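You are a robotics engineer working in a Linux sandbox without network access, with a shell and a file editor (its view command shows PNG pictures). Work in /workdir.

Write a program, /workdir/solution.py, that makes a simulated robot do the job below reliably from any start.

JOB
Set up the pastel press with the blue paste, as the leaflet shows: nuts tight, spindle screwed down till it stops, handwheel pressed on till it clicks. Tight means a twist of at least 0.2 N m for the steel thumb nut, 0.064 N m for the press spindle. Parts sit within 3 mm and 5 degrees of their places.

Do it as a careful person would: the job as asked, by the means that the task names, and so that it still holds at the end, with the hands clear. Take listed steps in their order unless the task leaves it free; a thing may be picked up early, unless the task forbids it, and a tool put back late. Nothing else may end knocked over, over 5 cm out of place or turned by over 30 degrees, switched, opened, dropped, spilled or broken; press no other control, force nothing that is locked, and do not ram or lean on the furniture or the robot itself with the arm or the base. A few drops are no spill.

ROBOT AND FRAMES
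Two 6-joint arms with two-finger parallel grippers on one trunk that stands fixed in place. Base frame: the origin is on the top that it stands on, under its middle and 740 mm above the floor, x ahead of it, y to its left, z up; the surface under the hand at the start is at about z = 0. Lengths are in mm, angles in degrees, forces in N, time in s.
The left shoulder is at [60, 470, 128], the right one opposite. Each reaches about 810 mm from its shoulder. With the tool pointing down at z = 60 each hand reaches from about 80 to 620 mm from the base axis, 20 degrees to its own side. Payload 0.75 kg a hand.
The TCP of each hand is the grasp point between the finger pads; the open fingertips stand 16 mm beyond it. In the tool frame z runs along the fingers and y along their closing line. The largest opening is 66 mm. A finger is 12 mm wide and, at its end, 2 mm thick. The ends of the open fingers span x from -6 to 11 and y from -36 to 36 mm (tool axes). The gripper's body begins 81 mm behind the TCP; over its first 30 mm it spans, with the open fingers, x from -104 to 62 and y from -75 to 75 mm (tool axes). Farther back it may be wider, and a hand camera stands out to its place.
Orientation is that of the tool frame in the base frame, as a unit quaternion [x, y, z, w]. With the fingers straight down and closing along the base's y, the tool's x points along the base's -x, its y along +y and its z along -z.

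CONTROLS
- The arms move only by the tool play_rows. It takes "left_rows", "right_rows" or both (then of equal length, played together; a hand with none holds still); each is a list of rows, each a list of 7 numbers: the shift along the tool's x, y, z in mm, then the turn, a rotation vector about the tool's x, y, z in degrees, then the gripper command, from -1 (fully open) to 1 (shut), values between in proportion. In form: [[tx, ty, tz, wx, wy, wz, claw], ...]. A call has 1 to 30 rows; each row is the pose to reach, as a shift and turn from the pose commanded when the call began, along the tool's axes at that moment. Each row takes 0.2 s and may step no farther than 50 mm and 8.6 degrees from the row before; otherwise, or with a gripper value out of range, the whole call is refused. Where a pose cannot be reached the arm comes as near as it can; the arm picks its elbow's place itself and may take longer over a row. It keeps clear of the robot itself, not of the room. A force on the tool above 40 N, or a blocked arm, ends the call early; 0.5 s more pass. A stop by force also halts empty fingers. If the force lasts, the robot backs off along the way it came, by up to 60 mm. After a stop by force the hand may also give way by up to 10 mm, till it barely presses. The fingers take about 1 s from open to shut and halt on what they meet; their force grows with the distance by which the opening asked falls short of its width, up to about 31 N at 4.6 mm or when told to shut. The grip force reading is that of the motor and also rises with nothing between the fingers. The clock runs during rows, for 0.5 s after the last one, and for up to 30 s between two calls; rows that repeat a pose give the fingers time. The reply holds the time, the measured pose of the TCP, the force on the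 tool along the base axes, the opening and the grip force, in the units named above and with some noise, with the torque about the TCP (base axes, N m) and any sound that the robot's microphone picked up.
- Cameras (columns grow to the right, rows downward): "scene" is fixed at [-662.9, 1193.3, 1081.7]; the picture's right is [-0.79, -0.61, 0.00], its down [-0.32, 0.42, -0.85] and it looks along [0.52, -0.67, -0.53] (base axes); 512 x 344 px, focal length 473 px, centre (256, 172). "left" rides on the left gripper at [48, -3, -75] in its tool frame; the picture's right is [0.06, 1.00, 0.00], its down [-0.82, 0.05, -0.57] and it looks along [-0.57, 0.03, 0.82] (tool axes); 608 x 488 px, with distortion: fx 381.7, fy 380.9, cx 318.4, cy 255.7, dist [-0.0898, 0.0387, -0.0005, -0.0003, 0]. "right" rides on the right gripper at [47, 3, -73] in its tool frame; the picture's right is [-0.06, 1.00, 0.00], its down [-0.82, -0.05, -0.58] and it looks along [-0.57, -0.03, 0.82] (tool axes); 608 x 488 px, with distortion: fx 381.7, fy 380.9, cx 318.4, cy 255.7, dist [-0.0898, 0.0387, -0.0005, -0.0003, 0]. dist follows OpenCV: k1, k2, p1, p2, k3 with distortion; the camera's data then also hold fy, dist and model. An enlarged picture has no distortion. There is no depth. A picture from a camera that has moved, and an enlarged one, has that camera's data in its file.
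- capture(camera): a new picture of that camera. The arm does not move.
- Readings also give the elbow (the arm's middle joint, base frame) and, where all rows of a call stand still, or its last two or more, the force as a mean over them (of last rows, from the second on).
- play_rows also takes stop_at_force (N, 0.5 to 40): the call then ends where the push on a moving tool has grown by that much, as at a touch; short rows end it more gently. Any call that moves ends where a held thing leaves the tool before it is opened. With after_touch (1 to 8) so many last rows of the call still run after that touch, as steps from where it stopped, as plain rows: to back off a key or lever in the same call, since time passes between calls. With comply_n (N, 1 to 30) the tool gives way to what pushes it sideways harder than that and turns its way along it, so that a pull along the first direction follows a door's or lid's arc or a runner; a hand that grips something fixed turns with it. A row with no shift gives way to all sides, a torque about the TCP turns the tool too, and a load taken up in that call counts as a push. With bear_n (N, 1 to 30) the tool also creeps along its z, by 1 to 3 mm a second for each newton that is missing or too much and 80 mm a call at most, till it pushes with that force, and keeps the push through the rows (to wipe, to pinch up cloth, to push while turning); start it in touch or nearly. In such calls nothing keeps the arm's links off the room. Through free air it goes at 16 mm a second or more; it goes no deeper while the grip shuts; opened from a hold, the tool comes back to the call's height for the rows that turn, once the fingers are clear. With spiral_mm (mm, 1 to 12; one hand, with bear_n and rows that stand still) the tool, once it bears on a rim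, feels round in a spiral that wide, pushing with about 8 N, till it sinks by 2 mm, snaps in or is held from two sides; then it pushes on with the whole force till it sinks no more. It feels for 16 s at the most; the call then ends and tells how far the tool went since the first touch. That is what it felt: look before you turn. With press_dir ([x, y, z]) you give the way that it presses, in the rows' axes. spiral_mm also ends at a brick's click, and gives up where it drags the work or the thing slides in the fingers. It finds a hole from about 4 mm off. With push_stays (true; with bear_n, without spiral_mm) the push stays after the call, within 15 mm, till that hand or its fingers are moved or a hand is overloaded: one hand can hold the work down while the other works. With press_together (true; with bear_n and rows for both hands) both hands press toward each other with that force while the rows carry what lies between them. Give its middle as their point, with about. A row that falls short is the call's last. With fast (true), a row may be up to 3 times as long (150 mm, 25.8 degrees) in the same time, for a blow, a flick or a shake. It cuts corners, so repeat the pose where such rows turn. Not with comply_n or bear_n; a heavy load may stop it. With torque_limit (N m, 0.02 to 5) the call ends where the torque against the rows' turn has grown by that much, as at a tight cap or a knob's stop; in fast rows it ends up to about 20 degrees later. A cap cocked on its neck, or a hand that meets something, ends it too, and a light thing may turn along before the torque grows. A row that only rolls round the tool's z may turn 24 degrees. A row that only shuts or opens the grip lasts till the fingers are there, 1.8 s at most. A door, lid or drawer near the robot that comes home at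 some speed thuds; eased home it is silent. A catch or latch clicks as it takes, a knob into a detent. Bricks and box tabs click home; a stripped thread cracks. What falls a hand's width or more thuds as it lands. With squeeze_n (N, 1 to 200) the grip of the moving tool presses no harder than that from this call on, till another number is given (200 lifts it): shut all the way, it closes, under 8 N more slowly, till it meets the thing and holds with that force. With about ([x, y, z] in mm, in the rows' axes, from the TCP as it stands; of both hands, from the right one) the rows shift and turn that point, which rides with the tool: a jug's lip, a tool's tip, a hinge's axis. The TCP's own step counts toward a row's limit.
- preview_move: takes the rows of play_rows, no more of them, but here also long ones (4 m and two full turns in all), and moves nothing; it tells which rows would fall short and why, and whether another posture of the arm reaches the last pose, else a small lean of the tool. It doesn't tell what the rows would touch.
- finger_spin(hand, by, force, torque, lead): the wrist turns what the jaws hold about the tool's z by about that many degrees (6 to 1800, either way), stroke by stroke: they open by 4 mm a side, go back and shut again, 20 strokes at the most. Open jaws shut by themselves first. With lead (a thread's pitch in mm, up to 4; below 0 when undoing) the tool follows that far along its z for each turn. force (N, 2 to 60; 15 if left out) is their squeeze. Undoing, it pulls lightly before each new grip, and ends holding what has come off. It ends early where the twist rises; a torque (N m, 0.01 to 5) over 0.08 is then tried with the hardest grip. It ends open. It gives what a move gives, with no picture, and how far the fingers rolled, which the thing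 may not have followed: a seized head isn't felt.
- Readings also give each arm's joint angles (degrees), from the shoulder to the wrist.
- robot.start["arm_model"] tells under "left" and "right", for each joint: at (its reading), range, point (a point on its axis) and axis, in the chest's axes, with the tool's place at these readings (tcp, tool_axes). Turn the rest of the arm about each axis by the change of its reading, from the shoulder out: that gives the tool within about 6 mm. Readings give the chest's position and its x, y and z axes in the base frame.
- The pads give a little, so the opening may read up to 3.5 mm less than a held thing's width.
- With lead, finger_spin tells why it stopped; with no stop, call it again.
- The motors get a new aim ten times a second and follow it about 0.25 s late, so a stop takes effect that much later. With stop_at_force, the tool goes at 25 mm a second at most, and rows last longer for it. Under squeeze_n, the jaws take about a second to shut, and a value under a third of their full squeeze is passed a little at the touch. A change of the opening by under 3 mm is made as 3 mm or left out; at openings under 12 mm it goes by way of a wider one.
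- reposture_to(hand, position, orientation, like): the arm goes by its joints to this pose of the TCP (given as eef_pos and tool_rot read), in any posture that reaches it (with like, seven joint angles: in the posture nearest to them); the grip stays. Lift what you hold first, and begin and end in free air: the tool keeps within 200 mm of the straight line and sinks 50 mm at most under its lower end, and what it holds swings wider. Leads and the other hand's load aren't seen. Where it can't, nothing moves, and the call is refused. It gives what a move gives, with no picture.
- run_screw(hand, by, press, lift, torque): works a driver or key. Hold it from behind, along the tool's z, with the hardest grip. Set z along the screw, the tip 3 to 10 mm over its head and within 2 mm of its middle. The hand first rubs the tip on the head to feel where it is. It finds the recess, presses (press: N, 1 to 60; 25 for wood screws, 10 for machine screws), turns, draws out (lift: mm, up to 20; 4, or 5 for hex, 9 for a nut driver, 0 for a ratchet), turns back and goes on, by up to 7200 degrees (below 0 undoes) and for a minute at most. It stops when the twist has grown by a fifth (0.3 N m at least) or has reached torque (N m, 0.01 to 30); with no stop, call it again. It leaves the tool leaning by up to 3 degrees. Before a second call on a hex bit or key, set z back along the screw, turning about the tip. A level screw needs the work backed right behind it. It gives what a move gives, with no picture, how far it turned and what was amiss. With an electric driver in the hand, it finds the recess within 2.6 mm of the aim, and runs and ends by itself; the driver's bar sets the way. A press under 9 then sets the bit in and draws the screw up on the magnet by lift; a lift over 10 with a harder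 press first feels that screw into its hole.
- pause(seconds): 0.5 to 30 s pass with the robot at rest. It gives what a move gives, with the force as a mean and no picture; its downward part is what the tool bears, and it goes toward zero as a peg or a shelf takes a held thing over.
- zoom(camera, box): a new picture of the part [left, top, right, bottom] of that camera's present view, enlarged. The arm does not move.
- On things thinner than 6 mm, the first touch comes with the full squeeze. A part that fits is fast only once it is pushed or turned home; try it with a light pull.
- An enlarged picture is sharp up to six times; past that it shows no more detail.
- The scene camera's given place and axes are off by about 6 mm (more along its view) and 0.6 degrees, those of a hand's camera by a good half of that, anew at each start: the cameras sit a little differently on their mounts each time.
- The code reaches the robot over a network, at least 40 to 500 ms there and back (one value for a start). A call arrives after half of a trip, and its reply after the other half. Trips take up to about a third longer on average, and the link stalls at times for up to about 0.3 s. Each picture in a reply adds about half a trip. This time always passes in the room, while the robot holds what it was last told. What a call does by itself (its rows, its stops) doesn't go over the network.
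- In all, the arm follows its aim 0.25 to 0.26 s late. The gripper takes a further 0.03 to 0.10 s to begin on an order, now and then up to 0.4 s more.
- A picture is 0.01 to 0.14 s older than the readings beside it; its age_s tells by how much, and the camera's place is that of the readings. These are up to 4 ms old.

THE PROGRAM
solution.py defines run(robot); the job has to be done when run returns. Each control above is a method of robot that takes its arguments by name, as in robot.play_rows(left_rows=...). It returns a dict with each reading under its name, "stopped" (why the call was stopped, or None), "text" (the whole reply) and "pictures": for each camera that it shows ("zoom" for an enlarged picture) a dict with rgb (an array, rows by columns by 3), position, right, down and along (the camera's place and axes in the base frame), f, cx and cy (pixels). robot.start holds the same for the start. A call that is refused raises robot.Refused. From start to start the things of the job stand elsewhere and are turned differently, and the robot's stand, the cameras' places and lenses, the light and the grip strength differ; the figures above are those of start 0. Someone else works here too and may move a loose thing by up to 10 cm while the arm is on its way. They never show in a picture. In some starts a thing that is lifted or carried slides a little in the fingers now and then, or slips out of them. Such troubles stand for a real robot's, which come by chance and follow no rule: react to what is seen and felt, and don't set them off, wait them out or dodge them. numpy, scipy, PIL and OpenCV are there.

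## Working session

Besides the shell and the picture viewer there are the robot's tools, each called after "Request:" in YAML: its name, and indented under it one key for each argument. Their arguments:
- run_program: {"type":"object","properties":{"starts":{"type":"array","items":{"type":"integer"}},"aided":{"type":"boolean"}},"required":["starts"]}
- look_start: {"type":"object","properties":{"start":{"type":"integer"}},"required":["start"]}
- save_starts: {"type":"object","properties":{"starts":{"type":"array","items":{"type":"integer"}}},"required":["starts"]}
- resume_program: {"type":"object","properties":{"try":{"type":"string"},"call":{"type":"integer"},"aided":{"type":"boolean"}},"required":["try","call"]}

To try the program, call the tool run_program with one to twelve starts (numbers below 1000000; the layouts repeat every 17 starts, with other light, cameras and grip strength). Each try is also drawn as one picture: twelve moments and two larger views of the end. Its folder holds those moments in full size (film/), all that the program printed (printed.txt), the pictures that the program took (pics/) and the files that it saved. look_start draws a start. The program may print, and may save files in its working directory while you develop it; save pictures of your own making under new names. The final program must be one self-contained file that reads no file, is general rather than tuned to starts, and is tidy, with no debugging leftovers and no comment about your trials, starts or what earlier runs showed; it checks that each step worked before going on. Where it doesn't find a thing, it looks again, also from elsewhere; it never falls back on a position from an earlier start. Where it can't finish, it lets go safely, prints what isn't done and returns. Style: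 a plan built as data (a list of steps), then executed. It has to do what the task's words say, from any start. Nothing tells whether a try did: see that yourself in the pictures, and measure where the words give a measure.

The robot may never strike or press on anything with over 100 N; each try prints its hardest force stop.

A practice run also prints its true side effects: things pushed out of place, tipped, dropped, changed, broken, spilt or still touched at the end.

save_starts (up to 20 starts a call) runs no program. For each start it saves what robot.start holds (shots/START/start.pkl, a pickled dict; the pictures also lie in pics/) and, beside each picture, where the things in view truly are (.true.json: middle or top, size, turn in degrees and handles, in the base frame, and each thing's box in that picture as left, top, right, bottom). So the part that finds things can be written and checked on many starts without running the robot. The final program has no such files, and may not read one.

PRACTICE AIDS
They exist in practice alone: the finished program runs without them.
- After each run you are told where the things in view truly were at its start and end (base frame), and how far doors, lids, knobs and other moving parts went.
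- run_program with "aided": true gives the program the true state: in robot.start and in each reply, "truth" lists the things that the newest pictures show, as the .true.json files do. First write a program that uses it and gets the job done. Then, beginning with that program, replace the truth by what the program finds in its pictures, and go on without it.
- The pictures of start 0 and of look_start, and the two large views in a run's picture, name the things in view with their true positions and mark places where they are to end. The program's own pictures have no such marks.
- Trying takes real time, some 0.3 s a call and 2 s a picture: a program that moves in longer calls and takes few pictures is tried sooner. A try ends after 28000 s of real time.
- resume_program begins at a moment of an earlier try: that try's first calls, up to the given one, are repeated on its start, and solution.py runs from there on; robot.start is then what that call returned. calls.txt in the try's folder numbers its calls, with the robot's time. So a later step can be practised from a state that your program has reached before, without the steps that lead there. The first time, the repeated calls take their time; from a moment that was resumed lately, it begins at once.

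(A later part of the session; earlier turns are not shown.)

```bash
cd /workdir && cat src/30_view.py src/40_calib.py
```

```text
# ---------------------------------------------------------------- pictures

Fit = namedtuple('Fit', 'pose weight slope score count')


def ramp(value, low, high):
    return np.clip((value - low) / (high - low), 0, 1)


def sample(image, pixels, border=cv2.BORDER_REPLICATE):
    pixels = pixels.astype(np.float32)
    return cv2.remap(image, pixels[..., 0], pixels[..., 1], cv2.INTER_LINEAR, borderMode=border)


class View:
    """A picture from a hand camera, with the posture in which it was taken."""

    def __init__(self, picture, model, joints, opening):
        self.rgb, self.model, self.joints = picture['rgb'], model, joints
        self.focal = vec(picture['f'], picture.get('fy', picture['f']))
        self.centre = vec(picture['cx'], picture['cy']) - 0.5
        self.lens = np.array(picture.get('dist', np.zeros(5)), float)
        self.fingers = [Finger(opening, 1), Finger(opening, -1)]
        self.robot = []

    @property
    def smooth(self):
        return cv2.GaussianBlur(self.rgb.astype(np.float32), (0, 0), 0.7)

    @property
    @lru_cache(maxsize=6)
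    def lab(self):
        return cv2.cvtColor(self.smooth / 255, cv2.COLOR_RGB2Lab)

    @property
    @lru_cache(maxsize=2)
    def colours(self):
        """Maps from 0 to 1 of where the picture has each named colour, judged against the table's own."""
        return colour_maps(self.smooth, self.open_pixels())

    @property
    def tool(self):
        return self.model.tool(self.joints)

    @property
    def camera(self):
        return self.tool @ self.model.mount

    def project(self, points):
        xy = points[..., :2] / np.maximum(points[..., 2:], 1.0)
        r2 = np.minimum((xy ** 2).sum(-1, keepdims=True), 2.0)
        x, y = np.clip(xy[..., :1], -2, 2), np.clip(xy[..., 1:], -2, 2)
        k1, k2, p1, p2 = self.lens[:4]
        skew = np.concatenate([2 * p1 * x * y + p2 * (r2 + 2 * x * x), p1 * (r2 + 2 * y * y) + 2 * p2 * x * y], -1)
        return (xy * (1 + k1 * r2 + k2 * r2 * r2) + skew) * self.focal + self.centre

    def rays(self, pixels):
        K = np.array([(self.focal[0], 0, self.centre[0]), (0, self.focal[1], self.centre[1]), (0, 0, 1)])
        xy = cv2.undistortPoints(np.array(pixels, float).reshape(-1, 1, 2), K, self.lens).reshape(-1, 2)
        return np.c_[xy, np.ones(len(xy))]

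    def on_level(self, pixels, height):
        """Where the rays through the pixels meet a level plane."""
        camera = self.camera
        rays = self.rays(pixels) @ camera[:3, :3].T
        return camera[:3, 3] + rays * (height - camera[2, 3]) / np.minimum(rays[:, 2:], -0.05)

    def sees(self, points, blockers):
        """Which points (camera frame) are in the picture and behind none of the (solids, pose) blockers."""
        pixels = self.project(points)
        seen = (points[:, 2] > 20) & (pixels > 4).all(1) & (pixels < np.subtract(self.rgb.shape[1::-1], 5)).all(1)
        for solids, place in blockers:
            back = inv(place)
            local = apply(back, points[seen])
            seen[seen] = ~np.any([solid.hides(local, back[:3, 3] - local) for solid in solids], 0)
        return seen

    def outline(self, solids, place, blockers):
        """The visible edge points of a body at place (camera frame), with their pixels and normals."""
        step = max(0.6, 3.0 * norm(place[:3, 3]) / self.focal[0])
        lines = [line for solid in solids for line in solid.edges(inv(place)[:3, 3], step)]
        points, tangents = (np.vstack(column) for column in zip(*lines))
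        own = [(solids, place)] if solids is not self.fingers else []
        seen = self.sees(apply(place, points), own + blockers)
        points, tangents = points[seen], tangents[seen]
        pixels = self.project(apply(place, points))
        normals = (self.project(apply(place, points + 0.1 * tangents)) - pixels)[:, ::-1] * (1, -1)
        return points, pixels, normals / (norm(normals, axis=1, keepdims=True) + 1e-12)

    def find_edges(self, pixels, normals, reach):
        """For each pixel, the distance along its normal to the likeliest edge, and how distinct that is."""
        steps = np.arange(-reach - 2, reach + 3)
        along = pixels[:, None] + steps[:, None] * normals[:, None]
        sideways = normals[:, None, ::-1] * (1.5, -1.5)
        profile = sum(sample(self.lab, along + k * sideways) for k in (-1, 0, 1)) / 3
        contrast = norm(profile[:, 2:] - profile[:, :-2], axis=-1)
        a, b, c = contrast[:, :-2], contrast[:, 1:-1], contrast[:, 2:]
        peaks = np.where((b >= a) & (b > c), b, 0)
        offsets = steps[2:-2] + np.clip(0.5 * (a - c) / np.minimum(a - 2 * b + c, -1e-6), -0.5, 0.5)
        best = range(len(peaks)), (np.minimum(peaks, 12) * np.exp(-(offsets / reach) ** 2)).argmax(1)
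        return offsets[best], ramp(peaks[best], 1.2, 6.0)

    def best_shift(self, pixels, normals, reach):
        """The shift in the picture, within reach, that lays an outline best on the edges."""
        steps = np.arange(-reach, reach + 0.1, 1.5)
        shifts = np.stack(np.meshgrid(steps, steps), -1).reshape(-1, 2)
        every = max(1, len(pixels) // 120)
        moved, across = pixels[::every] + shifts[:, None], 1.5 * normals[::every]
        contrast = norm(sample(self.lab, moved + across) - sample(self.lab, moved - across), axis=-1)
        return shifts[(np.minimum(contrast, 12).mean(1) * (1 - 0.1 * (shifts ** 2).sum(1) / reach ** 2)).argmax()]

    def edge_effect(self, place, points, normals):
        """How far each edge point moves along its normal (pixels) with a twist of its body."""
        seen = apply(place, points)
        pull = normals * self.focal / seen[:, 2:]
        pull = np.c_[pull, -(pull * seen[:, :2]).sum(1) / seen[:, 2]] @ place[:3, :3]
        return np.c_[pull, np.radians(np.cross(points, pull))]

    def align(self, solids, guess, doubt, blockers):
        """Fit a body's outline to the picture, from a guess (camera frame) with covariance doubt."""
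        firmness = np.linalg.inv(doubt + 1e-6 * np.eye(6))
        place, fit = guess, Fit(guess, np.zeros((6, 6)), np.zeros(6), 0.0, 0)
        points, pixels, normals = self.outline(solids, place, blockers)
        if len(points) < 12:
            return fit
        J = self.edge_effect(place, points, normals)
        spread = np.sqrt(np.percentile((J @ doubt * J).sum(1), 85))
        if spread > 1.5:
            move = normals @ self.best_shift(pixels, normals, min(3 * spread, 45))
            place = place @ twist(np.linalg.solve(J.T @ J * 4 / len(J) + firmness, J.T @ move * 4 / len(J)))
        for reach in [r for r in (12, 9, 6) if r < spread] + [4, 3, 2, 2]:
            points, pixels, normals = self.outline(solids, place, blockers)
            if len(points) < 12:
                break
            offsets, strength = self.find_edges(pixels, normals, reach)
            J, move = self.edge_effect(place, points, normals), np.zeros(6)
            drift = firmness @ untwist(inv(guess) @ place)
            for scale in (0.6, 0.4, 0.3, 0.3):
                weights = strength / (1 + ((offsets - J @ move) / (scale * reach)) ** 2) ** 2 / (0.35 * reach) ** 2
                weight = J.T * weights @ J
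                move = np.linalg.solve(weight + firmness, J.T @ (weights * offsets) - drift)
            place, misses = place @ twist(move), offsets - J @ move
            score = ((abs(misses) < 1.0) & (strength > 0.2)).mean()
            fit = Fit(place, weight, J.T @ (weights * misses), score, len(points))
        return fit

    def from_above(self, colour, xs, ys, height):
        """A colour map laid on a level grid, and the weight that the view has at each of its cells."""
        coarse = np.meshgrid(xs.reshape(-1, 4).mean(1), ys.reshape(-1, 4).mean(1), height, indexing='ij')
        points = apply(inv(self.camera), np.concatenate(coarse, -1))
        nearness = np.clip(points[..., 2:], 0, 1) * (300 / norm(points, axis=-1, keepdims=True)) ** 3
        fine = cv2.resize(np.dstack([self.project(points), nearness]).astype(np.float32), (len(ys), len(xs)))
        return [fine[..., 2] * sample(self.colours[name], fine, cv2.BORDER_CONSTANT) for name in (colour, 'room')]

    def open_pixels(self):
        """A map of where the picture shows the room and not the fingers."""
        height, width = self.rgb.shape[:2]
        grid = np.stack(np.meshgrid(np.arange(1.5, width, 4), np.arange(1.5, height, 4)), -1)
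        far = apply(self.model.mount, self.rays(grid) * 300)
        hidden = np.any([finger.hides(far, self.model.mount[:3, 3] - far) for finger in self.fingers], 0)
        hidden = cv2.resize(hidden.reshape(grid.shape[:2]).astype(np.uint8), (width, height))
        return 1 - cv2.dilate(hidden, np.ones((7, 7), np.uint8)).astype(np.float32)


def colour_maps(rgb, room):
    logs = np.log(rgb + 4)
    tones = np.stack([logs[..., 0] - logs[..., 1], logs[..., 2] - logs[..., 1], logs[..., 1]], -1)
    some = tones[::4, ::4][room[::4, ::4] > 0]
    table = vec(0.14, -0.29, 5.0)
    for width in (0.16, 0.1, 0.07):
        near = (norm(some[:, :2] - table[:2], axis=1) < width) & (some[:, 2] > 4.0)
        if near.sum() > 100:
            table = np.median(some[near], 0)
    red, blue, light = np.moveaxis(tones - table.astype(np.float32), -1, 0)
    colourless = ramp(blue, 0.6, 0.5) * ramp(red, -0.25, -0.18)
    plain = colourless * ramp(blue - red, 0.14, 0.24)
    maps = {
        'room': 1.0,
        'table': ramp(np.hypot(red, blue), 0.16, 0.1) * ramp(light, -0.9, -0.7),
        'green': ramp(red, -0.18, -0.25) * ramp(blue, 0.5, 0.4) * ramp(blue, 0.03, 0.1),
        'plain': plain,
        'grey': plain * ramp(light, -0.65, -0.45),
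        'black': colourless * ramp(blue - red, 0.03, 0.13) * ramp(light, -0.25, -0.7),
        'blue': ramp(blue, 0.55, 0.75),
        'red': ramp(red, 0.35, 0.5),
        'brass': ramp(blue, -0.35, -0.6) * ramp(red, 0.55, 0.4),
        'wood': ramp(red, 0.04, 0.08) * ramp(red, 0.45, 0.35) * ramp(blue, -0.45, -0.3),
    }
    return {name: (value * room).astype(np.float32) for name, value in maps.items()}


# ---------------------------------------------------------------- calibration

Sighting = namedtuple('Sighting', 'model joints thing pose weight slope')


class Calibration:
    """A joint estimate of both arms' errors and of where the things on the table stand.

    It is the least-squares fit to all sightings; one whose thing is None shows the arm's own fingers.
    """
    SCATTER = vec(0.2, 0.2, 0.25, 0.04, 0.04, 0.04)

    def __init__(self, models):
        self.models, self.things, self.sightings = list(models), [], []
        self.covariance = np.diag(np.tile(ArmModel.SPREAD.ravel() ** 2, 2))

    def predict(self, model, joints, thing):
        """Where the camera should see a thing, and how that changes with each unknown."""
        tool = model.tool(joints)
        place = tool if thing is None else thing.pose
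        effect = np.zeros((6, 60 + 3 * len(self.things)))
        first = 30 * self.models.index(model)
        effect[:, first:first + 30] = -model.error_effect(joints, place[:3, 3], thing is None)
        if thing in self.things:
            first = 60 + 3 * self.things.index(thing)
            effect[:, first:first + 3] = np.eye(6)[:, (0, 1, 5)]
        return inv(tool @ model.mount) @ place, np.kron(np.eye(2), place[:3, :3].T) @ effect

    def expect(self, view, thing):
        """Where a view should show a thing, with the covariance of that."""
        place, effect = self.predict(view.model, view.joints, thing)
        return place, effect @ self.covariance @ effect.T + np.diag(self.SCATTER ** 2) * 9

    def add(self, view, thing, fit):
        if thing is not None and thing not in self.things:
            self.things.append(thing)
        scatter = self.SCATTER * (1 if thing is None or thing.kind == 'press' else vec(2, 2, 6, 100, 100, 5))
        kept = np.eye(6) - fit.weight @ np.linalg.inv(fit.weight + np.diag(scatter ** -2.0))
        self.sightings.append(Sighting(view.model, view.joints, thing, fit.pose, kept @ fit.weight, kept @ fit.slope))
        self.solve()

    def forget(self, thing):
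        """Keep what a thing has told about the arms, but no longer say where it is."""
        if thing in self.things:
            stand_in = Thing(thing.kind, thing.pose)
            self.things[self.things.index(thing)] = stand_in
            self.sightings = [s._replace(thing=stand_in) if s.thing is thing else s for s in self.sightings]

    def solve(self):
        firmness = np.r_[np.tile(ArmModel.SPREAD.ravel() ** -2.0, 2), np.full(3 * len(self.things), 1e-3)]
        for index, thing in enumerate(self.things):
            if is_round(thing) and tilt(thing.pose) < 5:
                firmness[62 + 3 * index] = 1e6
        for iteration in range(8):
            normal = np.diag(firmness)
            pull = -firmness * np.r_[np.ravel([m.errors for m in self.models]), np.zeros(3 * len(self.things))]
            for s in self.sightings:
                place, effect = self.predict(s.model, s.joints, s.thing)
                miss = untwist(inv(s.pose) @ place)
                belief = 1 / (1 + miss @ s.weight @ miss / 40) if iteration > 1 or s is not self.sightings[-1] else 1
                normal += belief * effect.T @ s.weight @ effect
                pull += belief * effect.T @ (s.slope - s.weight @ miss)
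            self.covariance = np.linalg.inv(normal)
            change = self.covariance @ pull
            for model, part in zip(self.models, change[:60].reshape(2, 5, 6)):
                model.errors += part
            for thing, (x, y, yaw) in zip(self.things, change[60:].reshape(-1, 3)):
                thing.pose = shift(*thing.at) @ flat(x, y, yaw) @ pose(thing.pose[:3, :3])
            if iteration > 1 and abs(change).max() < 0.02:
                break


def is_round(thing):
    return isinstance(thing.solids[0], Drum)
```

```bash
cd /workdir && cat src/50_arm.py src/55_room.py
```

```text
# ---------------------------------------------------------------- moving an arm

WIDE_OPEN = 66.0


def eased(count):
    """Shares of the way for so many rows, starting and ending gently."""
    speeds = np.minimum(np.minimum(np.arange(count), np.arange(count)[::-1]) + 0.7, 3)
    return np.cumsum(speeds) / speeds.sum()


def row_count(start, end, step, angle=7.5):
    change = untwist(inv(start) @ end)
    return max(norm(change[:3]) / step, norm(change[3:]) / angle)


class Arm:
    """One arm: what it reads, what it was last told, and how to make it truly follow."""
    SAG = vec(0, -0.188, -0.1, -0.5, -0.3, 0)
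    FRICTION, LOAD_FRICTION = vec(0.16, 0.58, 0.47, 0.16, 0.22, 0.2), vec(0, 0.08, 0, 0, 0, 0)

    def __init__(self, side, robot, readings):
        self.side, self.robot, self.readings = side, robot, readings
        self.signs = vec(-1, 1, 1, -1, 1, -1) if side == 'left' else np.ones(6)
        self.model = ArmModel(side, np.eye(4))
        self.command, self.anchored = self.model.read_tool(self.joints), False
        self.model.read_mount = inv(self.command) @ camera_pose(robot.start['pictures'][side])
        self.claw = 1 - 2 * min(self.opening / WIDE_OPEN, 1)
        self.trim = np.zeros(6)
        self.held, self.hold = None, None

    def reading(self, name):
        return np.array(self.readings[f'{self.side}_{name}'], float)

    @property
    def joints(self):
        read_tool = pose(Rotation.from_quat(self.reading('tool_rot')).as_matrix(), self.reading('eef_pos'))
        return self.model.sharpened(np.delete(self.reading('joint angles'), 2) * self.signs, read_tool)

    @property
    def tool(self):
        return self.model.tool(self.joints)

    @property
    def opening(self):
        return float(self.reading('width'))

    def call(self, control, **arguments):
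        reply = getattr(self.robot, control)(**arguments)
        self.readings.update(reply)
        if reply.get('stopped') or 'heard' in reply['text']: log('   !', reply.get('stopped'), [l for l in reply['text'].split(chr(10)) if 'heard' in l])  #D
        return reply

    def look(self):
        picture = self.robot.capture(camera=self.side)['pictures'][self.side]
        read_tool = camera_pose(picture) @ inv(self.model.read_mount)
        return View(picture, self.model, self.model.sharpened(self.joints, read_tool, 0.02), self.opening)

    def lead(self, joints, sense):
        """How far the motors' aim has to lie beyond the joints when these turn in the given sense."""
        torques = gravity_torques(joints).reshape(joints.shape)
        return self.trim + self.SAG * torques + (self.FRICTION + self.LOAD_FRICTION * abs(torques)) * sense

    def strain(self):
        """How far the motors' aim lies beyond the joints now."""
        return solve_joints((inv(self.model.shoulder) @ self.command)[None])[0] - self.joints

    def anchor(self):
        """Tell the arm in absolute terms to stay where it is, so that its command is known exactly."""
        aim = self.joints + self.lead(self.joints, 0)
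        command = self.model.read_tool(aim)
        try:
            self.call('reposture_to', hand=self.side, position=command[:3, 3].tolist(),
                      orientation=Rotation.from_matrix(command[:3, :3]).as_quat().tolist(),
                      like=np.insert(aim * self.signs, 2, 0).tolist())
        except self.robot.Refused:
            log('   ! anchor refused')  #D
            return
        self.command, self.anchored = command, True

    def play(self, commands, angle=8.3, **options):
        """Command tool poses, a row for each. Tells whether the arm went all the way."""
        poses = [self.command]
        for command in commands:
            count, last = int(row_count(poses[-1], command, 48, angle)) + 1, poses[-1]
            poses += [between(last, command, (k + 1) / count) for k in range(count)]
        for chunk in np.array_split(poses[1:], (len(poses) + 28) // 30):
            rows = [[*untwist(inv(self.command) @ command).round(4).tolist(), float(self.claw)] for command in chunk]
            reply = self.call('play_rows', **{f'{self.side}_rows': rows}, **options)
            if reply['stopped'] or 'out of reach' in reply['text']:
                log('   ! cut short', reply['text'].split(chr(10))[-1][:200])  #D
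                self.command, self.anchored = self.model.read_tool(self.joints), False
                self.check_load()
                return False
            self.command = chunk[-1]
            self.check_load()
        return True

    def has_load(self):
        return self.held is not None and self.opening > GRIPS[self.held.kind].width - 7

    def check_load(self):
        if self.held and not self.has_load():
            raise Trouble(f'the {self.held.kind} has left the fingers')

    def sweep(self, path, learning=0.7, **options):
        """Follow rows of joint angles, leading each joint by its sag and friction, and learn from how it ends."""
        if not self.anchored:
            self.anchor()
        joints = self.joints
        middle = self.lead(joints, 0)
        runs = [np.clip((self.strain() - middle) / (self.lead(joints, 1) - middle), -1, 1)]
        for step in np.diff(np.vstack([joints, path]), axis=0):
            runs.append(np.clip(np.where(step * runs[-1] < 0, np.clip(runs[-1], -1, 1), runs[-1]) + step / 0.1, -6, 6))
        commands = [self.model.read_tool(aim) for aim in path + self.lead(path, np.clip(runs[1:], -1, 1))]
        if not self.play(commands + commands[-1:], **options):
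            return False
        surprise = np.clip(self.strain() - self.lead(self.joints, np.sign(runs[-1])), -0.5, 0.5)
        self.trim += learning * surprise * (abs(runs[-1]) == 6)
        return True

    def line(self, *targets, step=12.0):
        """Move the tool straight to each pose in turn, by about step mm a row."""
        tools = [self.tool]
        for target in targets:
            start = tools[-1]
            tools += [between(start, target, share) for share in eased(int(row_count(start, target, step) + 2.5))]
        if not self.sweep(self.model.joints_for(tools[1:])):
            raise Trouble(f'the {self.side} hand was stopped on its way')

    def glide(self, *offsets, step=3.0):
        """Shift the command by each offset in turn. Rows that do not turn are followed most repeatably."""
        commands = [self.command]
        for offset in offsets:
            commands += [shift(*offset * share) @ commands[-1] for share in eased(int(norm(offset) / step + 1.5))]
        return self.play(commands[1:])

    def first_in_reach(self, tools):
        in_reach = joint_room(self.model.joints_for(tools)) > 3
        return tools[np.argmax(in_reach) if in_reach.any() else -1]

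    def drawn_back(self, tool, most):
        """A pose as far back along the fingers as the arm can go, up to so many mm."""
        return self.first_in_reach([tool @ shift(0, 0, -back) for back in range(most, 15, -5)])

    def run_up(self, tool):
        """A pose from which coming down to the given one takes up the joints' slack."""
        outward, sideways = turn(0, 0, self.model.joints_for(tool)[0])[:3, :2].T
        return self.first_in_reach([shift(*height * UP + 5 * sideways - inward * outward) @ tool
                                    for height in (30, 15, 5) for inward in (0, 8, 16, 24)])

    def come_down_to(self, tool):
        self.line(self.run_up(tool), tool)

    def settle(self, goal, point, within):
        """Bring a point of the tool within so many mm of a goal, each time coming down in just the same way."""
        run_up = (self.run_up(self.tool) - self.tool)[:3, 3]
        for attempt in range(8):
            miss = goal - apply(self.tool, point)
            log('   settle', -miss)  #D
            if norm(miss[:2]) < within * (1 + 0.15 * attempt) and -4 < miss[2] < 2:
                return
            if not self.glide(miss + run_up, -run_up, step=10):
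                break
        raise Trouble(f'the {self.side} arm does not come to rest where it should')

    def lower(self, height, force=4.5):
        """Go straight down to a height, or till something bears the tool. Gives what is left of the way."""
        force += max(self.reading('force')[2], 1.5)
        for _ in range(14):
            gap = self.tool[2, 3] - height
            log('   lower', gap, self.tool[:2, 3], self.reading('force'))  #D
            if gap < 0.9 or self.reading('force')[2] > force or not self.glide(-UP * np.clip(gap, 1.5, 7)):
                break
        return self.tool[2, 3] - height

    def swivel(self, start, pivot, angle, sink, pace, **options):
        """Set the jaws, then turn clockwise about an upright axis while sinking, by pace degrees a row."""
        if tilt(start) > 179:
            shares = np.r_[0, eased(int(abs(angle) / pace + 2.3))]
            return self.play([self.command @ twist(vec(0, 0, sink, 0, 0, angle) * s) for s in shares], 24, **options)
        self.play([self.command])
        shares = eased(int(abs(angle) / min(pace, 7.5) + 2.3))
        return self.sweep(self.model.joints_for([screwed(start, pivot, angle * s, sink * s) for s in shares]), 0,
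                          **options)

    def set_jaws(self, opening):
        """Choose the opening that the jaws take during the next move."""
        self.claw = 1 - 2 * np.clip(opening / WIDE_OPEN, 0, 1)

    def jaws(self, opening, **options):
        self.set_jaws(opening)
        self.play([self.command], **options)


def screwed(T, pivot, angle, sink):
    """A pose turned clockwise about the upright through a point, and lowered."""
    return shift(*pivot - sink * UP) @ turn(0, 0, -angle) @ shift(*-pivot) @ T


def camera_pose(picture):
    axes = np.array([picture[name] for name in ('right', 'down', 'along')], float).T
    return pose(Rotation.from_matrix(axes).as_matrix(), picture['position'])


# ---------------------------------------------------------------- keeping clear

HAND = [Block(-17, 17, -76, 76, -101, -74), Block(-29, 29, -34, 34, -101, -73), Block(-38, 18, -20, 38, -135, -100),
        Block(-114, -60, -23, 23, -140, -96), Block(-60, -38, -14, 14, -125, -100), Block(28, 62, -12, 12, -100, -72),
        Drum(34, -230, -135)]
FOREARM, UPPER_ARM = Block(-26, 26, -38, 38, -20, 320), Block(-25, 85, -50, 50, 0, 325)
HAND_POINTS = hull(HAND)
FAR, LOOSE_HEIGHT = 40.0, 73.0
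REST = vec(0, -25, 95, 0, 105, 0)


def finger_points(opening):
    return hull([Finger(opening, 1), Finger(opening, -1)])


def lowest(frames, cloud):
    """The height of the lowest point of a cloud that rides with a frame, or with each of many."""
    return (frames[..., 2, :3] @ cloud.T).min(-1) + frames[..., 2, 3]


def distances(things, points):
    """For each point, how far it is from the nearest of the things, up to twice FAR."""
    nearest = np.full(len(points), 2 * FAR)
    for thing in things:
        middles, halves, radii = map(np.array, zip(*(solid.bounds() for solid in thing.solids if solid.z1 > solid.z0)))
        reach = halves + radii[:, None] + 2 * FAR
        x, y, z = thing.pose[:3, :3].T @ (points - thing.at).T
        low, high = (middles - reach).min(0), (middles + reach).max(0)
        near = np.flatnonzero((x > low[0]) & (x < high[0]) & (y > low[1]) & (y < high[1]) & (z < high[2]))
        x, y, z = (abs(axis[near] - middles[:, i, None]) - halves[:, i, None] for i, axis in enumerate((x, y, z)))
        nearest[near] = np.minimum(nearest[near], corner_distance(corner_distance(x, y) - radii[:, None], z).min(0))
    return nearest


def corner_distance(a, b):
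    """The distance from a square corner, given how far a point lies outside each of its two faces."""
    return np.sqrt(np.maximum(a, 0) ** 2 + np.maximum(b, 0) ** 2) + np.minimum(np.maximum(a, b), 0)


class Cloud:
    """Points on a moving body, sorted into cells so that only those near something have to be looked at."""

    def __init__(self, points):
        cells, cell_of = np.unique(np.floor(points / 32), axis=0, return_inverse=True)
        self.points, self.middles, self.cell_of = points, cells * 32 + 16, cell_of.ravel()

    def distances(self, things, frames):
        """For each pose of the body, how far it is from the things, up to FAR."""
        middles = self.middles @ frames[:, :3, :3].transpose(0, 2, 1) + frames[:, None, :3, 3]
        rough = distances(things, middles.reshape(-1, 3)).reshape(middles.shape[:2])
        frame, point = np.nonzero((rough - 28 < np.minimum(rough.min(1, keepdims=True) + 28, FAR))[:, self.cell_of])
        nearest = np.full(len(frames), FAR)
        points = np.einsum('pij,pj->pi', frames[frame, :3, :3], self.points[point]) + frames[frame, :3, 3]
        if len(points):
            np.minimum.at(nearest, frame, distances(things, points))
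        return nearest


FOREARM_CLOUD = Cloud(FOREARM.hull())


def hand_with(points):
    """The hand, with the points of its fingers and of what they hold."""
    return Cloud(np.vstack([HAND_POINTS, points]))


class Room:
    """All that is known to stand in the arms' way, and ways round it."""

    def __init__(self, arms):
        self.arms = arms
        footing = [Drum(105, 0, 22), Drum(68, 0, 85), Drum(58, 0, 190), Block(-210, 0, -50, 50, 0, 50)]
        self.things = [Thing('arm base', shift(*at[:2], 0), 'fixed', footing) for at in SHOULDERS.values()]
        self.things += [Thing('mast foot', np.eye(4), 'fixed', [Drum(52, 0, 32), Drum(42, 0, 85)]),
                        Thing('mast', shift(0, 0, 60) @ turn(0, -18, 0), 'fixed', [Drum(28, 0, 600)])]

    def all(self, kind, state=None):
        return [thing for thing in self.things if thing.kind == kind and state in (None, thing.state)]

    def gap_round(self, thing, ignoring=()):
        """How far a thing stands from all others."""
        others = [other for other in self.things if other.state != 'held' and other not in (thing, *ignoring)]
        return distances(others, apply(thing.pose, hull(thing.solids))).min()

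    def has_space_for(self, thing):
        return self.gap_round(thing) > -2.5

    def obstacles(self, arm, ignoring=()):
        things = [thing for thing in self.things if thing.state != 'held' and thing not in ignoring]
        for other in self.arms:
            if other not in (arm, *ignoring):
                frames = other.model.frames(other.joints)[0]
                hand = [Block(-114, 62, -76, 76, -230, -72), Block(-28, 28, -62, 62, -72, 17)]
                things += [Thing('arm', frames[link], 'fixed', solids)
                           for link, solids in ((1, [UPPER_ARM]), (2, [FOREARM]), (5, hand))]
        return things

    def clearance(self, arm, path, hand, ignoring=()):
        """For each posture, how far the forearm and the hand are from all things, and the hand's body from the table."""
        frames, things = arm.model.frames(path), self.obstacles(arm, ignoring)
        return np.min([hand.distances(things, frames[:, 5]), FOREARM_CLOUD.distances(things, frames[:, 2]),
                       lowest(frames[:, 5], HAND_POINTS)], 0)

    def route(self, arm, goal, margin):
        """Postures through which an arm can swing to a goal, keeping the margin wherever its two ends allow."""
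        points = finger_points(max(arm.opening, (1 - arm.claw) * WIDE_OPEN / 2))
        hand = hand_with(np.vstack([points, apply(arm.hold, hull(arm.held.solids))]) if arm.held else points)
        floor = 0 if arm.held else LOOSE_HEIGHT + 10 - margin

        def room_at(postures):
            tools = arm.model.frames(postures)[:, 5]
            return tools[:, :3, 3], np.c_[self.clearance(arm, postures, hand), lowest(tools, hand.points) - floor]

        def shortfall(postures):
            places, room = room_at(postures)
            wanted = (end_room + 0.2 * norm(places[:, None] - end_places, axis=2, keepdims=True)).min(1)
            return np.maximum(np.minimum(wanted, margin) - 1 - room, 0).max(1)

        ends = np.array([arm.joints, goal])
        end_places, end_room = room_at(ends)
        stops = waypoints(arm, ends)
        stops = np.vstack([ends, stops[shortfall(stops) < 4]])
        places = link_frames(stops)[:, 5, :3, 3]
        costs = 3 + norm(places[:, None] - places, axis=2) / 40 + norm(stops[:, None] - stops, axis=2) / 30
        known = np.zeros(costs.shape, bool)
        while True:
            lengths, previous = dijkstra(costs * np.where(known, 1, 1 + known.sum() / 40), indices=1,
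                                         return_predecessors=True)
            if np.isinf(lengths[0]) or known.sum() > 800:
                raise Trouble(f'there is no clear way for the {arm.side} arm')
            path = [0]
            while path[-1] != 1:
                path.append(previous[path[-1]])
            legs = [leg for leg in zip(path, path[1:]) if not known[leg]]
            if not legs:
                log('route', path, known.sum() // 2, sum(costs[leg] for leg in zip(path, path[1:])), places[path, 2] + 128, end_room[:, 0])  #D
                return stops[path]
            for a, b in legs:
                lack = shortfall(np.linspace(stops[a], stops[b], 3 + int(swing_rows(stops[a], stops[b]) * 2.5))).max()
                costs[a, b] = costs[b, a] = costs[a, b] + (2 * lack if lack < min(12, end_room[:, 0].min() + 3) else np.inf)
                known[a, b] = known[b, a] = True

    def travel(self, arm, goal, margin=28.0):
        """Swing an arm to a posture, round all that is in the way; more gently with a load."""
        stops = self.route(arm, goal, margin)
        path = [start + share * (end - start) for start, end in zip(stops, stops[1:])
                for share in eased(int(swing_rows(start, end) * (1.4 if arm.held else 1) + 3))]
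        if not arm.sweep(np.array(path + [goal])):
            raise Trouble(f'the {arm.side} arm was stopped on its way')

    def park(self, but=None):
        for arm in self.arms:
            if arm is not but and abs(arm.joints - REST).max() > 8:
                self.travel(arm, REST)


def waypoints(arm, ends):
    """Postures with the tool beside and above where it is at the two ends of a route, and some high up."""
    sideways = [np.zeros(3)] + [turn(0, 0, yaw)[:3, 0] * far for yaw in range(0, 360, 45) for far in (80, 170)]
    shifts = np.array([shift(*offset + height * UP) for offset in sideways for height in (10, 50, 110, 180, 270)])
    high = [vec(waist, -15, 85, 0, 105, roll) for waist in np.linspace(*ends[:, 0], 3)
            for roll in np.clip(np.linspace(*ends[:, 5], 3), -140, 140)]
    stops = np.vstack([arm.model.joints_for(shifts @ arm.model.tool(end)) for end in ends] + high)
    return stops[joint_room(stops) > 1]


def swing_rows(start, end):
    """How many rows at full speed a swing between two postures takes."""
    tools = link_frames(np.linspace(start, end, 5))[:, 5]
    cosines = ((tools[1:, :3, :3] * tools[:-1, :3, :3]).sum((1, 2)) - 1) / 2
    turned = np.degrees(np.arccos(min(cosines.min() + 1e-9, 1)))
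    return 4 * max(norm(np.diff(tools[:, :3, 3], axis=0), axis=1).max() / 44, turned / 7.8)
```

```bash
cd /workdir && cat src/60_eyes.py src/65_plan.py src/70_reach.py
```

```text
# ---------------------------------------------------------------- finding things

DOWN = pose(np.diag([-1.0, 1.0, -1.0]))
SURVEY = [*(vec(waist, 12, 55, 0, 78, 160) for waist in (38, 56, 74)),
          *(vec(waist, -12, 82, 0, 80, 160) for waist in (96, 76, 57, 38, 19, -4))]
TABLE, TABLE_BACK, CELL = ((-130, 720), (-680, 620)), ((330, 660), (-400, 780)), 2.5


def own_side(arm, joints):
    """A posture of the right arm, mirrored for the left one."""
    return joints * arm.signs


def face_filter(face, yaw):
    """A filter that answers 1 where a face is all of its colour and what lies round it is not."""
    reach = np.ceil((np.hypot(face.x, face.y) + face.radius + 12) / CELL)
    x, y = np.mgrid[-reach:reach + 1, -reach:reach + 1] * CELL
    local = abs(np.dstack([x, y]) @ turn(0, 0, yaw)[:2, :2]) - (face.x, face.y)
    outside = norm(np.maximum(local, 0), axis=-1) + np.minimum(local.max(-1), 0) - face.radius
    outside = np.maximum(outside, face.hole - np.hypot(x, y))
    within, around = outside <= 0, (outside > 1.5) & (outside < 10)
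    return (within / within.sum() - around / around.sum()).astype(np.float32)


def likely_places(kinds, views, window):
    """For each kind, the places on the table whose colours suit it, best first, each with the filter's answer."""
    xs, ys = (low + CELL * np.arange(4 * int((high - low) / CELL / 4)) for low, high in window)
    sums = {kind: np.zeros((2, len(xs), len(ys)), np.float32) for kind in kinds}
    for view in views:
        for kind in sums:
            sums[kind] += view.from_above(FACES[kind].colour, xs, ys, FACES[kind].height)
    places = {kind: [] for kind in sums}
    for kind, (coloured, weight) in sums.items():
        face, shares = FACES[kind], coloured / (weight + 0.02)
        yaws = [0] if face.radius else range(0, 90 if face.x == face.y else 180, 6)
        if face.colour == 'table':
            yaws, shares = np.arange(-30, 31, 1.5), ramp(shares, 0.7, 0.3)
        answers = np.array([cv2.filter2D(shares, -1, face_filter(face, yaw), borderType=cv2.BORDER_REPLICATE)
                            for yaw in yaws])
        best = answers.max(0)
        while len(places[kind]) < 20 and best.max() > 0.25:
            i, j = np.unravel_index(best.argmax(), best.shape)
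            places[kind].append((standing(kind, xs[i], ys[j], yaws[answers[:, i, j].argmax()]), best[i, j]))
            cv2.circle(best, (int(j), int(i)), int((20 + 0.3 * max(face.x, face.y)) / CELL), 0, -1)
    return places


class Eyes:
    """Looks with the hands' cameras, and keeps the room and the calibration up to date."""

    def __init__(self, arms, room):
        self.arms, self.room = arms, room
        self.calibration = Calibration(arm.model for arm in arms)
        self.last_seen = {}
        self.chance = np.random.default_rng(0)

    @property
    def press(self):
        return self.calibration.things[0]

    def look(self, arm):
        view = arm.look()
        if arm.held:
            arm.held.pose = view.tool @ arm.hold
        view.robot = [thing for thing in self.room.obstacles(arm) if thing.kind == 'arm']
        return view

    def look_from(self, arm, joints, margin=28.0):
        self.room.travel(arm, joints, margin)
        return self.look(arm)

    def blockers(self, view, but=None):
        """All that may hide something in a view, as solids with their pose in the camera's frame."""
        back = inv(view.camera)
        things = [thing for thing in self.room.things + view.robot if thing is not but and thing.kind != 'unseen']
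        return [(view.fingers, inv(view.model.mount))] + [(thing.solids, back @ thing.pose) for thing in things]

    def measure(self, view, thing):
        """Fit a thing's outline where the view should show it."""
        return view.align(thing.solids, *self.calibration.expect(view, thing), self.blockers(view, thing))

    def sight(self, view, thing, least=0.6):
        """Measure a thing and learn from that. Tells whether it was there."""
        fit = self.measure(view, thing)
        log('sight', thing.kind, fit.score, fit.count, untwist(pose(thing.pose[:3, :3]) @ inv(thing.pose) @ view.camera @ fit.pose @ pose(thing.pose[:3, :3].T)))  #D
        show(view, thing.solids, fit.pose)  #D
        if fit.score >= least and fit.count >= 25:
            self.calibration.add(view, thing, fit)
            return True
        return False

    def sight_fingers(self, view):
        """Learn how the camera sits on the hand. Tells whether the fingers were made out."""
        guess, doubt = self.calibration.expect(view, None)
        fit = max((view.align(view.fingers, shift(0, 0, depth) @ guess, doubt, []) for depth in range(-16, 17, 2)),
                  key=lambda fit: fit.score)
        if fit.score > 0.9:
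            self.calibration.add(view, None, fit)
        return fit.score > 0.9

    def sight_held(self, view, arm):
        """Measure how a part lies in the fingers; it may have slid or swung between them. Tells how well it fits."""
        def fitted(hold, spread):
            effect = np.kron(np.eye(2), hold[:3, :3].T) @ frame_effect(shift(*PAD), hold[:3, 3])
            return view.align(arm.held.solids, inv(arm.model.mount) @ hold, effect * spread ** 2 @ effect.T, fingers)
        fingers = self.blockers(view)[:1]
        fit = fitted(arm.hold, vec(0.8, 0.4, 0.8, 0.1, 0.15, 0.1))
        slid = max((fitted(shift(*PAD + (0, 0, slip)) @ turn(0, swing, 0) @ shift(*-PAD) @ arm.hold,
                           vec(2, 0.4, 2, 0.2, 3, 0.2)) for slip in (0, 4, 8) for swing in (0, -6, 6)),
                   key=lambda fit: fit.score)
        log('held', arm.held.kind, fit.score, fit.count, untwist(arm.model.mount @ fit.pose @ inv(arm.hold)), 'slid', slid.score, untwist(shift(*-PAD) @ arm.model.mount @ slid.pose @ inv(arm.hold) @ shift(*PAD)))  #D
        show(view, arm.held.solids, fit.pose)  #D
        fit = slid if slid.score > fit.score + 0.05 else fit
        if fit.score > 0.4:
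            arm.hold = arm.model.mount @ fit.pose
        return fit.score

    def judge(self, thing, views):
        """How well a supposed thing fits the views that show it best; it is moved to where they put it."""
        def shown(view):
            place = inv(view.camera) @ thing.pose
            if not view.sees(apply(place, thing.solids[0].bounds()[:1]), []).all():
                return 0
            return len(view.outline(thing.solids, place, self.blockers(view, thing))[0])
        nearest = sorted(views, key=lambda view: norm(view.camera[:3, 3] - thing.at))[:16]
        doubt = vec(2.5, 2.5, 0.4, 0.1, 0.1, 0 if is_round(thing) else 3)
        scores, moves = [], []
        for view in sorted(nearest, key=shown)[-4:]:
            guess = inv(view.camera) @ thing.pose
            fit = view.align(thing.solids, guess, np.diag(doubt ** 2), self.blockers(view, thing))
            if fit.count >= 20:
                scores.append(fit.score)
                moves.append(untwist(inv(guess) @ fit.pose))
        if not scores:
            return 0.0
        move = np.median(moves, 0)
        thing.pose = thing.pose @ twist(move * (doubt > 0.5))
        return np.mean(scores * ramp(norm((moves - move)[:, :2], axis=1), 6, 2))

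    def find(self, kinds, views, window=TABLE):
        """Look through the views for things of these kinds; those that are found are added to the room."""
        rated = []
        for kind, places in likely_places(kinds, views, window).items():
            places = [(thing, answer) for thing, answer in places if self.room.has_space_for(thing)]
            rated += [(self.judge(thing, views), answer, thing)
                      for thing, answer in places[:3 + kinds.count(kind)] if answer > 0.5 * places[0][1]]
        wanted, found = list(kinds), []
        log('rated', [(t.kind, round(float(sc), 2), round(float(an), 2), t.at[:2].round().tolist()) for sc, an, t in rated])  #D
        for score, answer, thing in sorted(rated, key=lambda entry: -entry[0] - entry[1]):
            if thing.kind in wanted and score > 0.52 and self.room.has_space_for(thing):
                wanted.remove(thing.kind)
                found.append(thing)
                self.room.things.append(thing)
        return found

    def viewpoints(self, arm, target, distance):
        """Postures from which the camera sees a point clear of the fingers."""
        eye = arm.model.mount[:3, 3] + distance * turn(0, -17, 0)[:3, 2]
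        outward = shift(*target) @ turn(0, 0, heading(target - SHOULDERS[arm.side]))
        joints = arm.model.joints_for([outward @ turn(side, -lean, 0) @ turn(0, 0, roll) @ DOWN @ shift(*-eye)
                                       for lean in (0, 20, 40, 55) for side in (-20, 0, 20)
                                       for roll in range(-150, 151, 30)])
        return joints[joint_room(joints) > 3]

    def spot_press(self, view):
        """Fit the press to a view without trusting the camera's pose."""
        count, labels, stats, _ = cv2.connectedComponentsWithStats((view.colours['green'] > 0.5).astype(np.uint8))
        fits, doubt = [], np.diag(vec(14, 14, 10, 2.5, 2.5, 2.5) ** 2)
        for label in 1 + np.argsort(-stats[1:, cv2.CC_STAT_AREA])[:2]:
            ground = view.on_level(np.argwhere(labels == label)[::5, ::-1], 25)
            (x, y), sides, _ = cv2.minAreaRect(ground[:, :2].astype(np.float32))
            if 110 < min(sides) and max(sides) < 290:
                fits += [view.align(SHAPES['press'], inv(view.camera) @ flat(x, y, yaw) @ shift(20, 0, 0), doubt,
                                    self.blockers(view)[:1]) for yaw in range(-15, 16, 5)]
        fit = max(fits, key=lambda fit: fit.score, default=None)
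        if fit is None or fit.score < 0.72 or fit.count < 100:
            return False
        if not self.calibration.things:
            seen = view.camera @ fit.pose
            self.calibration.things.append(Thing('press', flat(*seen[:2, 3], heading(seen[:, 0])), 'fixed'))
            self.room.things.append(self.press)
        self.calibration.add(view, self.press, fit)
        return True

    def calibrate(self, arm):
        """Look at the press from those postures that tell most about the arm's errors."""
        options = np.vstack([self.viewpoints(arm, apply(self.press.pose, (-10, 0, 60)), d) for d in (290, 350)])
        options = options[self.room.clearance(arm, options, hand_with(finger_points(WIDE_OPEN))) > 38]
        views = []
        for _ in range(6):
            def worth(joints):
                effect = self.calibration.predict(arm.model, joints, self.press)[1] / Calibration.SCATTER[:, None]
                news = np.linalg.slogdet(np.eye(6) + effect @ self.calibration.covariance @ effect.T)[1]
                return news / (25 + swing_rows(here, joints))
            here = arm.joints
            views.append(self.look_from(arm, max(options, key=worth), 35))
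            if not self.sight(views[-1], self.press):
                self.spot_press(views[-1])
        return views

    def survey(self, kinds):
        """Look over the whole table with both hands, and calibrate them on the way."""
        unseen = Thing('unseen', np.eye(4), 'fixed', [Block(-200, 900, -900, 900, 0, 185),
                                                      Block(430, 900, -250, 900, 0, 268), Block(700, 900, -900, 900, 0, 900)])
        self.room.things.append(unseen)
        self.room.travel(self.arms[1], REST, 35)
        all_views = []
        for arm in self.arms:
            views = [self.look_from(arm, own_side(arm, joints), 35) for joints in SURVEY]
            any(self.sight_fingers(view) for view in views)
            for view in views:
                self.spot_press(view)
            all_views += views + (self.calibrate(arm) if self.calibration.things else [])
            self.room.travel(arm, REST, 35)
        if {s.model for s in self.calibration.sightings if s.thing} != {arm.model for arm in self.arms}:
            raise Trouble('the press was not seen')
        self.room.things.remove(unseen)
        for leaflet, _ in likely_places(['leaflet'], all_views, TABLE_BACK)['leaflet'][:1]:
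            self.room.things.append(leaflet)
        self.room.things.append(Thing('wall', self.press.pose, 'fixed', [Block(425, 900, -900, 900, 0, 900)]))
        self.find(kinds, all_views)

    def lose(self, thing):
        """Note that a thing is no longer where it was."""
        self.calibration.forget(thing)
        self.room.things.remove(thing)
        self.last_seen[thing.kind], thing.state = thing.at * (1, 1, 0), 'lost'

    def look_at(self, spot, distance):
        """A view of a spot, from a posture that is soon reached but not always the same one; None if there is none."""
        for arm in sorted(self.arms, key=lambda arm: norm(spot - SHOULDERS[arm.side]) + 0.3 * norm(spot - arm.tool[:3, 3])):
            options = self.viewpoints(arm, spot, distance)
            options = options[self.room.clearance(arm, options, hand_with(finger_points(WIDE_OPEN)), self.arms) > 30]
            if len(options):
                here = arm.joints
                self.room.park(but=arm)
                arm.set_jaws(WIDE_OPEN)
                return self.look_from(arm, min(options, key=lambda j: swing_rows(here, j) + self.chance.uniform(0, 12)))
        return None

    def search(self, kind):
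        """Look for a thing round where it was last seen, and from there on all over the table."""
        near = self.last_seen.get(kind, self.press.at)
        grid = [vec(x, y, 0) for x in np.arange(TABLE[0][0] + 110, TABLE[0][1], 200)
                for y in np.arange(TABLE[1][0] + 100, TABLE[1][1], 220)]
        views = []
        for spot in [near, near] + sorted(grid, key=lambda spot: norm(spot - near)):
            view = self.look_at(spot, 330)
            views = views[-3:] + [view] * (view is not None)
            if len(views) > 1 and view and self.find([kind], views, np.add.outer(spot[:2], (-240, 240))):
                return
        raise Trouble(f'no {kind} is to be seen')


# ---------------------------------------------------------------- the plan

# seat: the pose in which the part ends, in the press's frame; onto: the thing that centres it there. Counted from
# the seat, the hand leads the part from entry to release. actions: the methods of Fitter that do the step.
Step = namedtuple('Step', 'title kind onto seat entry release actions', defaults=[(0, 0, 0), ('deliver',)])
PLAN = [
    Step('slide the catch tray under the bridge', 'tray', 'press', shift(-25.5, 0, 8),
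         entry=(-78, 0, 3), release=(-46, 0, 0), actions=('deliver', 'slide_home')),
    Step('set the die in the bridge', 'die', 'press', shift(0, 0, 38), entry=(0, 0, 12)),
    Step('set the barrel on the die', 'barrel', 'die', shift(0, 0, 58), entry=(0, 0, 12)),
    Step('put the blue paste in the barrel', 'slug', 'barrel', shift(0, 0, 70), entry=(0, 0, 58), release=(0, 0, 28)),
    Step('set the piston on the paste', 'piston', 'barrel', shift(0, 0, 116), entry=(0, 0, 12)),
    Step('set the yoke on the posts', 'yoke', 'press', flat(0, 0, 90, SHOULDER_Z), entry=(0, 0, 28)),
    Step('tighten the right thumb nut', 'nut', 'press', shift(0, -POST_Y, 170),
         entry=(0, 0, 14), release=(0, 0, 7.7), actions=('deliver', 'screw_down')),
    Step('tighten the left thumb nut', 'nut', 'press', shift(0, POST_Y, 170),
         entry=(0, 0, 14), release=(0, 0, 7.7), actions=('deliver', 'screw_down')),
    Step('screw the spindle down till it stops', 'spindle', 'yoke', shift(0, 0, 149),
         entry=(0, 0, 29), release=(0, 0, 10.5), actions=('deliver', 'screw_down')),
    Step('press the handwheel on till it clicks', 'handwheel', 'spindle', shift(0, 0, 210),
         entry=(0, 0, 12), release=(0, 0, 1.5), actions=('deliver', 'press_home')),
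]

# width: between the pads. tips: their height above the part's foot. squeeze: in N.
Grip = namedtuple('Grip', 'width tips squeeze', defaults=(200,))
GRIPS = {
    'tray': Grip(50, 3),
    'die': Grip(39.5, 22.5),
    'barrel': Grip(50, 48),
    'slug': Grip(38, 32, squeeze=6),
    'piston': Grip(22, 20),
    'yoke': Grip(34, 3),
    'nut': Grip(26.5, 3.5),
    'spindle': Grip(27.5, 45),
    'handwheel': Grip(57, 3.5),
}

# tight: the least twist in N m. aim: the twist to try for, which leaves a margin.
Thread = namedtuple('Thread', 'pitch tight aim')
THREADS = {'nut': Thread(1.25, 0.2, 0.3), 'spindle': Thread(1.75, 0.064, 0.16)}


# ---------------------------------------------------------------- choosing hand and grip

PAD, FINGERTIP = vec(1, 0, 10), vec(3.7, 0, 16.3)
LEANS = (0, 10, -10, 20, -20, 32, -32, 45, -45, 58, -58)
Way = namedtuple('Way', 'cost place', defaults=(np.inf, None))
Move = namedtuple('Move', 'cost arm hold start end', defaults=(np.inf, None, None, None, None))
Stroke = namedtuple('Stroke', 'cost arm grasp angle', defaults=(np.inf, None, None, 0))


def holds(kind, along=0.0):
    """The ways to hold a part so far along it, each as a cost and the part's pose in the tool's frame."""
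    for lean in LEANS:
        tool = shift(along, 0, 0) @ turn(0, lean, 0) @ DOWN @ shift(*-PAD)
        yield 0.5 * abs(lean), inv(raised(tool, GRIPS[kind].tips - lowest(tool, finger_points(0))))


def alike(thing, place):
    """All the poses in which a thing fills the same space as at the given one."""
    return np.array([place @ turn(0, 0, yaw) for yaw in range(0, 360, 12 if is_round(thing) else 180)])


def approach_opening(kind):
    return min(GRIPS[kind].width + 16, WIDE_OPEN)


def release_opening(kind):
    return GRIPS[kind].width + 9


class Planner:
    """Chooses the hand, the hold and the turn of a part with which both ends of a move are within easy reach."""

    def __init__(self, room):
        self.room = room

    def easiest(self, arm, thing, places, paths, fingers):
        """The best of several poses of a thing, given for each the poses that the tool has to pass."""
        joints = arm.model.joints_for(np.stack(paths, 1))
        slack = joint_room(joints).min(1)
        costs = 40 * ramp(slack, 16, 0) ** 2 + abs(joints[:, 0, 3:] - (0, 75, 0)) @ (0.04, 0.04, 0.01)
        costs[(slack < 2) | (np.ptp(joints, axis=1).max(1) > 70) | (lowest(paths[0], fingers) < 1.5)] = np.inf
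        best, hand = Way(), hand_with(fingers)
        for index in np.argsort(costs):
            if costs[index] >= best.cost:
                break
            gap = self.room.clearance(arm, joints[index], hand, (thing, *self.room.arms)).min()
            cost = costs[index] + 70 * ramp(gap, 18, 0) ** 2
            if gap > 2 and cost < best.cost:
                best = Way(cost, places[index])
        return best

    def on_table(self, arm, thing, hold, place):
        """The easiest way to take a thing from a place, or to leave it there."""
        places = alike(thing, place)
        tools = places @ inv(hold)
        paths = [raised(tools, up) @ shift(0, 0, -back) for up, back in ((0, 0), (20, 0), (50, 0), (25, 45), (0, 90))]
        return self.easiest(arm, thing, places, paths, finger_points(approach_opening(thing.kind)))

    def on_press(self, arm, thing, hold, step):
        """The easiest way to lead a part to its seat."""
        press = self.room.all('press')[0].pose
        places = alike(thing, press @ step.seat)
        paths = [shift(*press[:3, :3] @ offset) @ places @ inv(hold)
                 for offset in (step.release, np.add(step.release, step.entry) / 2, step.entry + 20 * UP)]
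        fingers = finger_points(release_opening(thing.kind))
        return self.easiest(arm, thing, places, paths + [paths[0] @ shift(0, 0, -35)], fingers[fingers[:, 2] < 5])

    def best_move(self, thing, finish, choice, limit=np.inf):
        """The best move of a thing, with a choice of holds, to where finish(arm, thing, hold) finds a way."""
        best = Move(limit)
        for cost, hold in choice:
            for arm in self.room.arms:
                end = finish(arm, thing, hold) if cost < best.cost else Way()
                begin = self.on_table(arm, thing, hold, thing.pose) if cost + end.cost < best.cost else Way()
                if cost + begin.cost + end.cost < best.cost:
                    best = Move(cost + begin.cost + end.cost, arm, hold, begin.place, end.place)
        return best

    def best_stroke(self, thing, step):
        """The arm, first grasp and angle of the strokes that screw a part down soonest."""
        best, fingers = Stroke(), finger_points(approach_opening(thing.kind))
        hand = hand_with(fingers[fingers[:, 2] < 5])
        for cost, hold in holds(thing.kind):
            grasps = np.array([turn(0, 0, -yaw) @ inv(hold) for yaw in range(0, 720, 10)])
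            for arm in self.room.arms * (cost < best.cost):
                low, high = (arm.model.joints_for(raised(thing.pose, up) @ grasps)
                             for up in (step.seat[2, 3] - thing.at[2], 22))
                free = (joint_room(low) > 8) & (joint_room(high) > 3)
                free[free] = self.room.clearance(arm, low[free], hand, (thing, *self.room.arms)) > 5
                length = 0
                for i in range(1, len(grasps)):
                    length = length + 1 if free[i - 1:i + 1].all() and abs(low[i] - low[i - 1]).max() < 25 else 0
                    if length >= 5 and cost + 400 / length < best.cost:
                        best = Stroke(cost + 400 / length, arm, grasps[i - length], 10 * length)
        return best

    def best_push(self, thing):
        """The arm and grasp with which the shut fingers bear most squarely on top of a part."""
        moves = []
        for lean in LEANS[:7]:
            hold = inv(shift(0, 0, thing.top - thing.at[2]) @ turn(0, lean, 0) @ DOWN @ shift(*-FINGERTIP))
            places = alike(thing, thing.pose)
            for arm in self.room.arms:
                way = self.easiest(arm, thing, places, [raised(places, up) @ inv(hold) for up in (0, 30)],
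                                   finger_points(0))
                moves.append(Move(abs(lean) + way.cost + norm(arm.tool[:3, 3] - thing.at) / 60, arm, hold, way.place))
        return min(moves, key=lambda move: move.cost)
```

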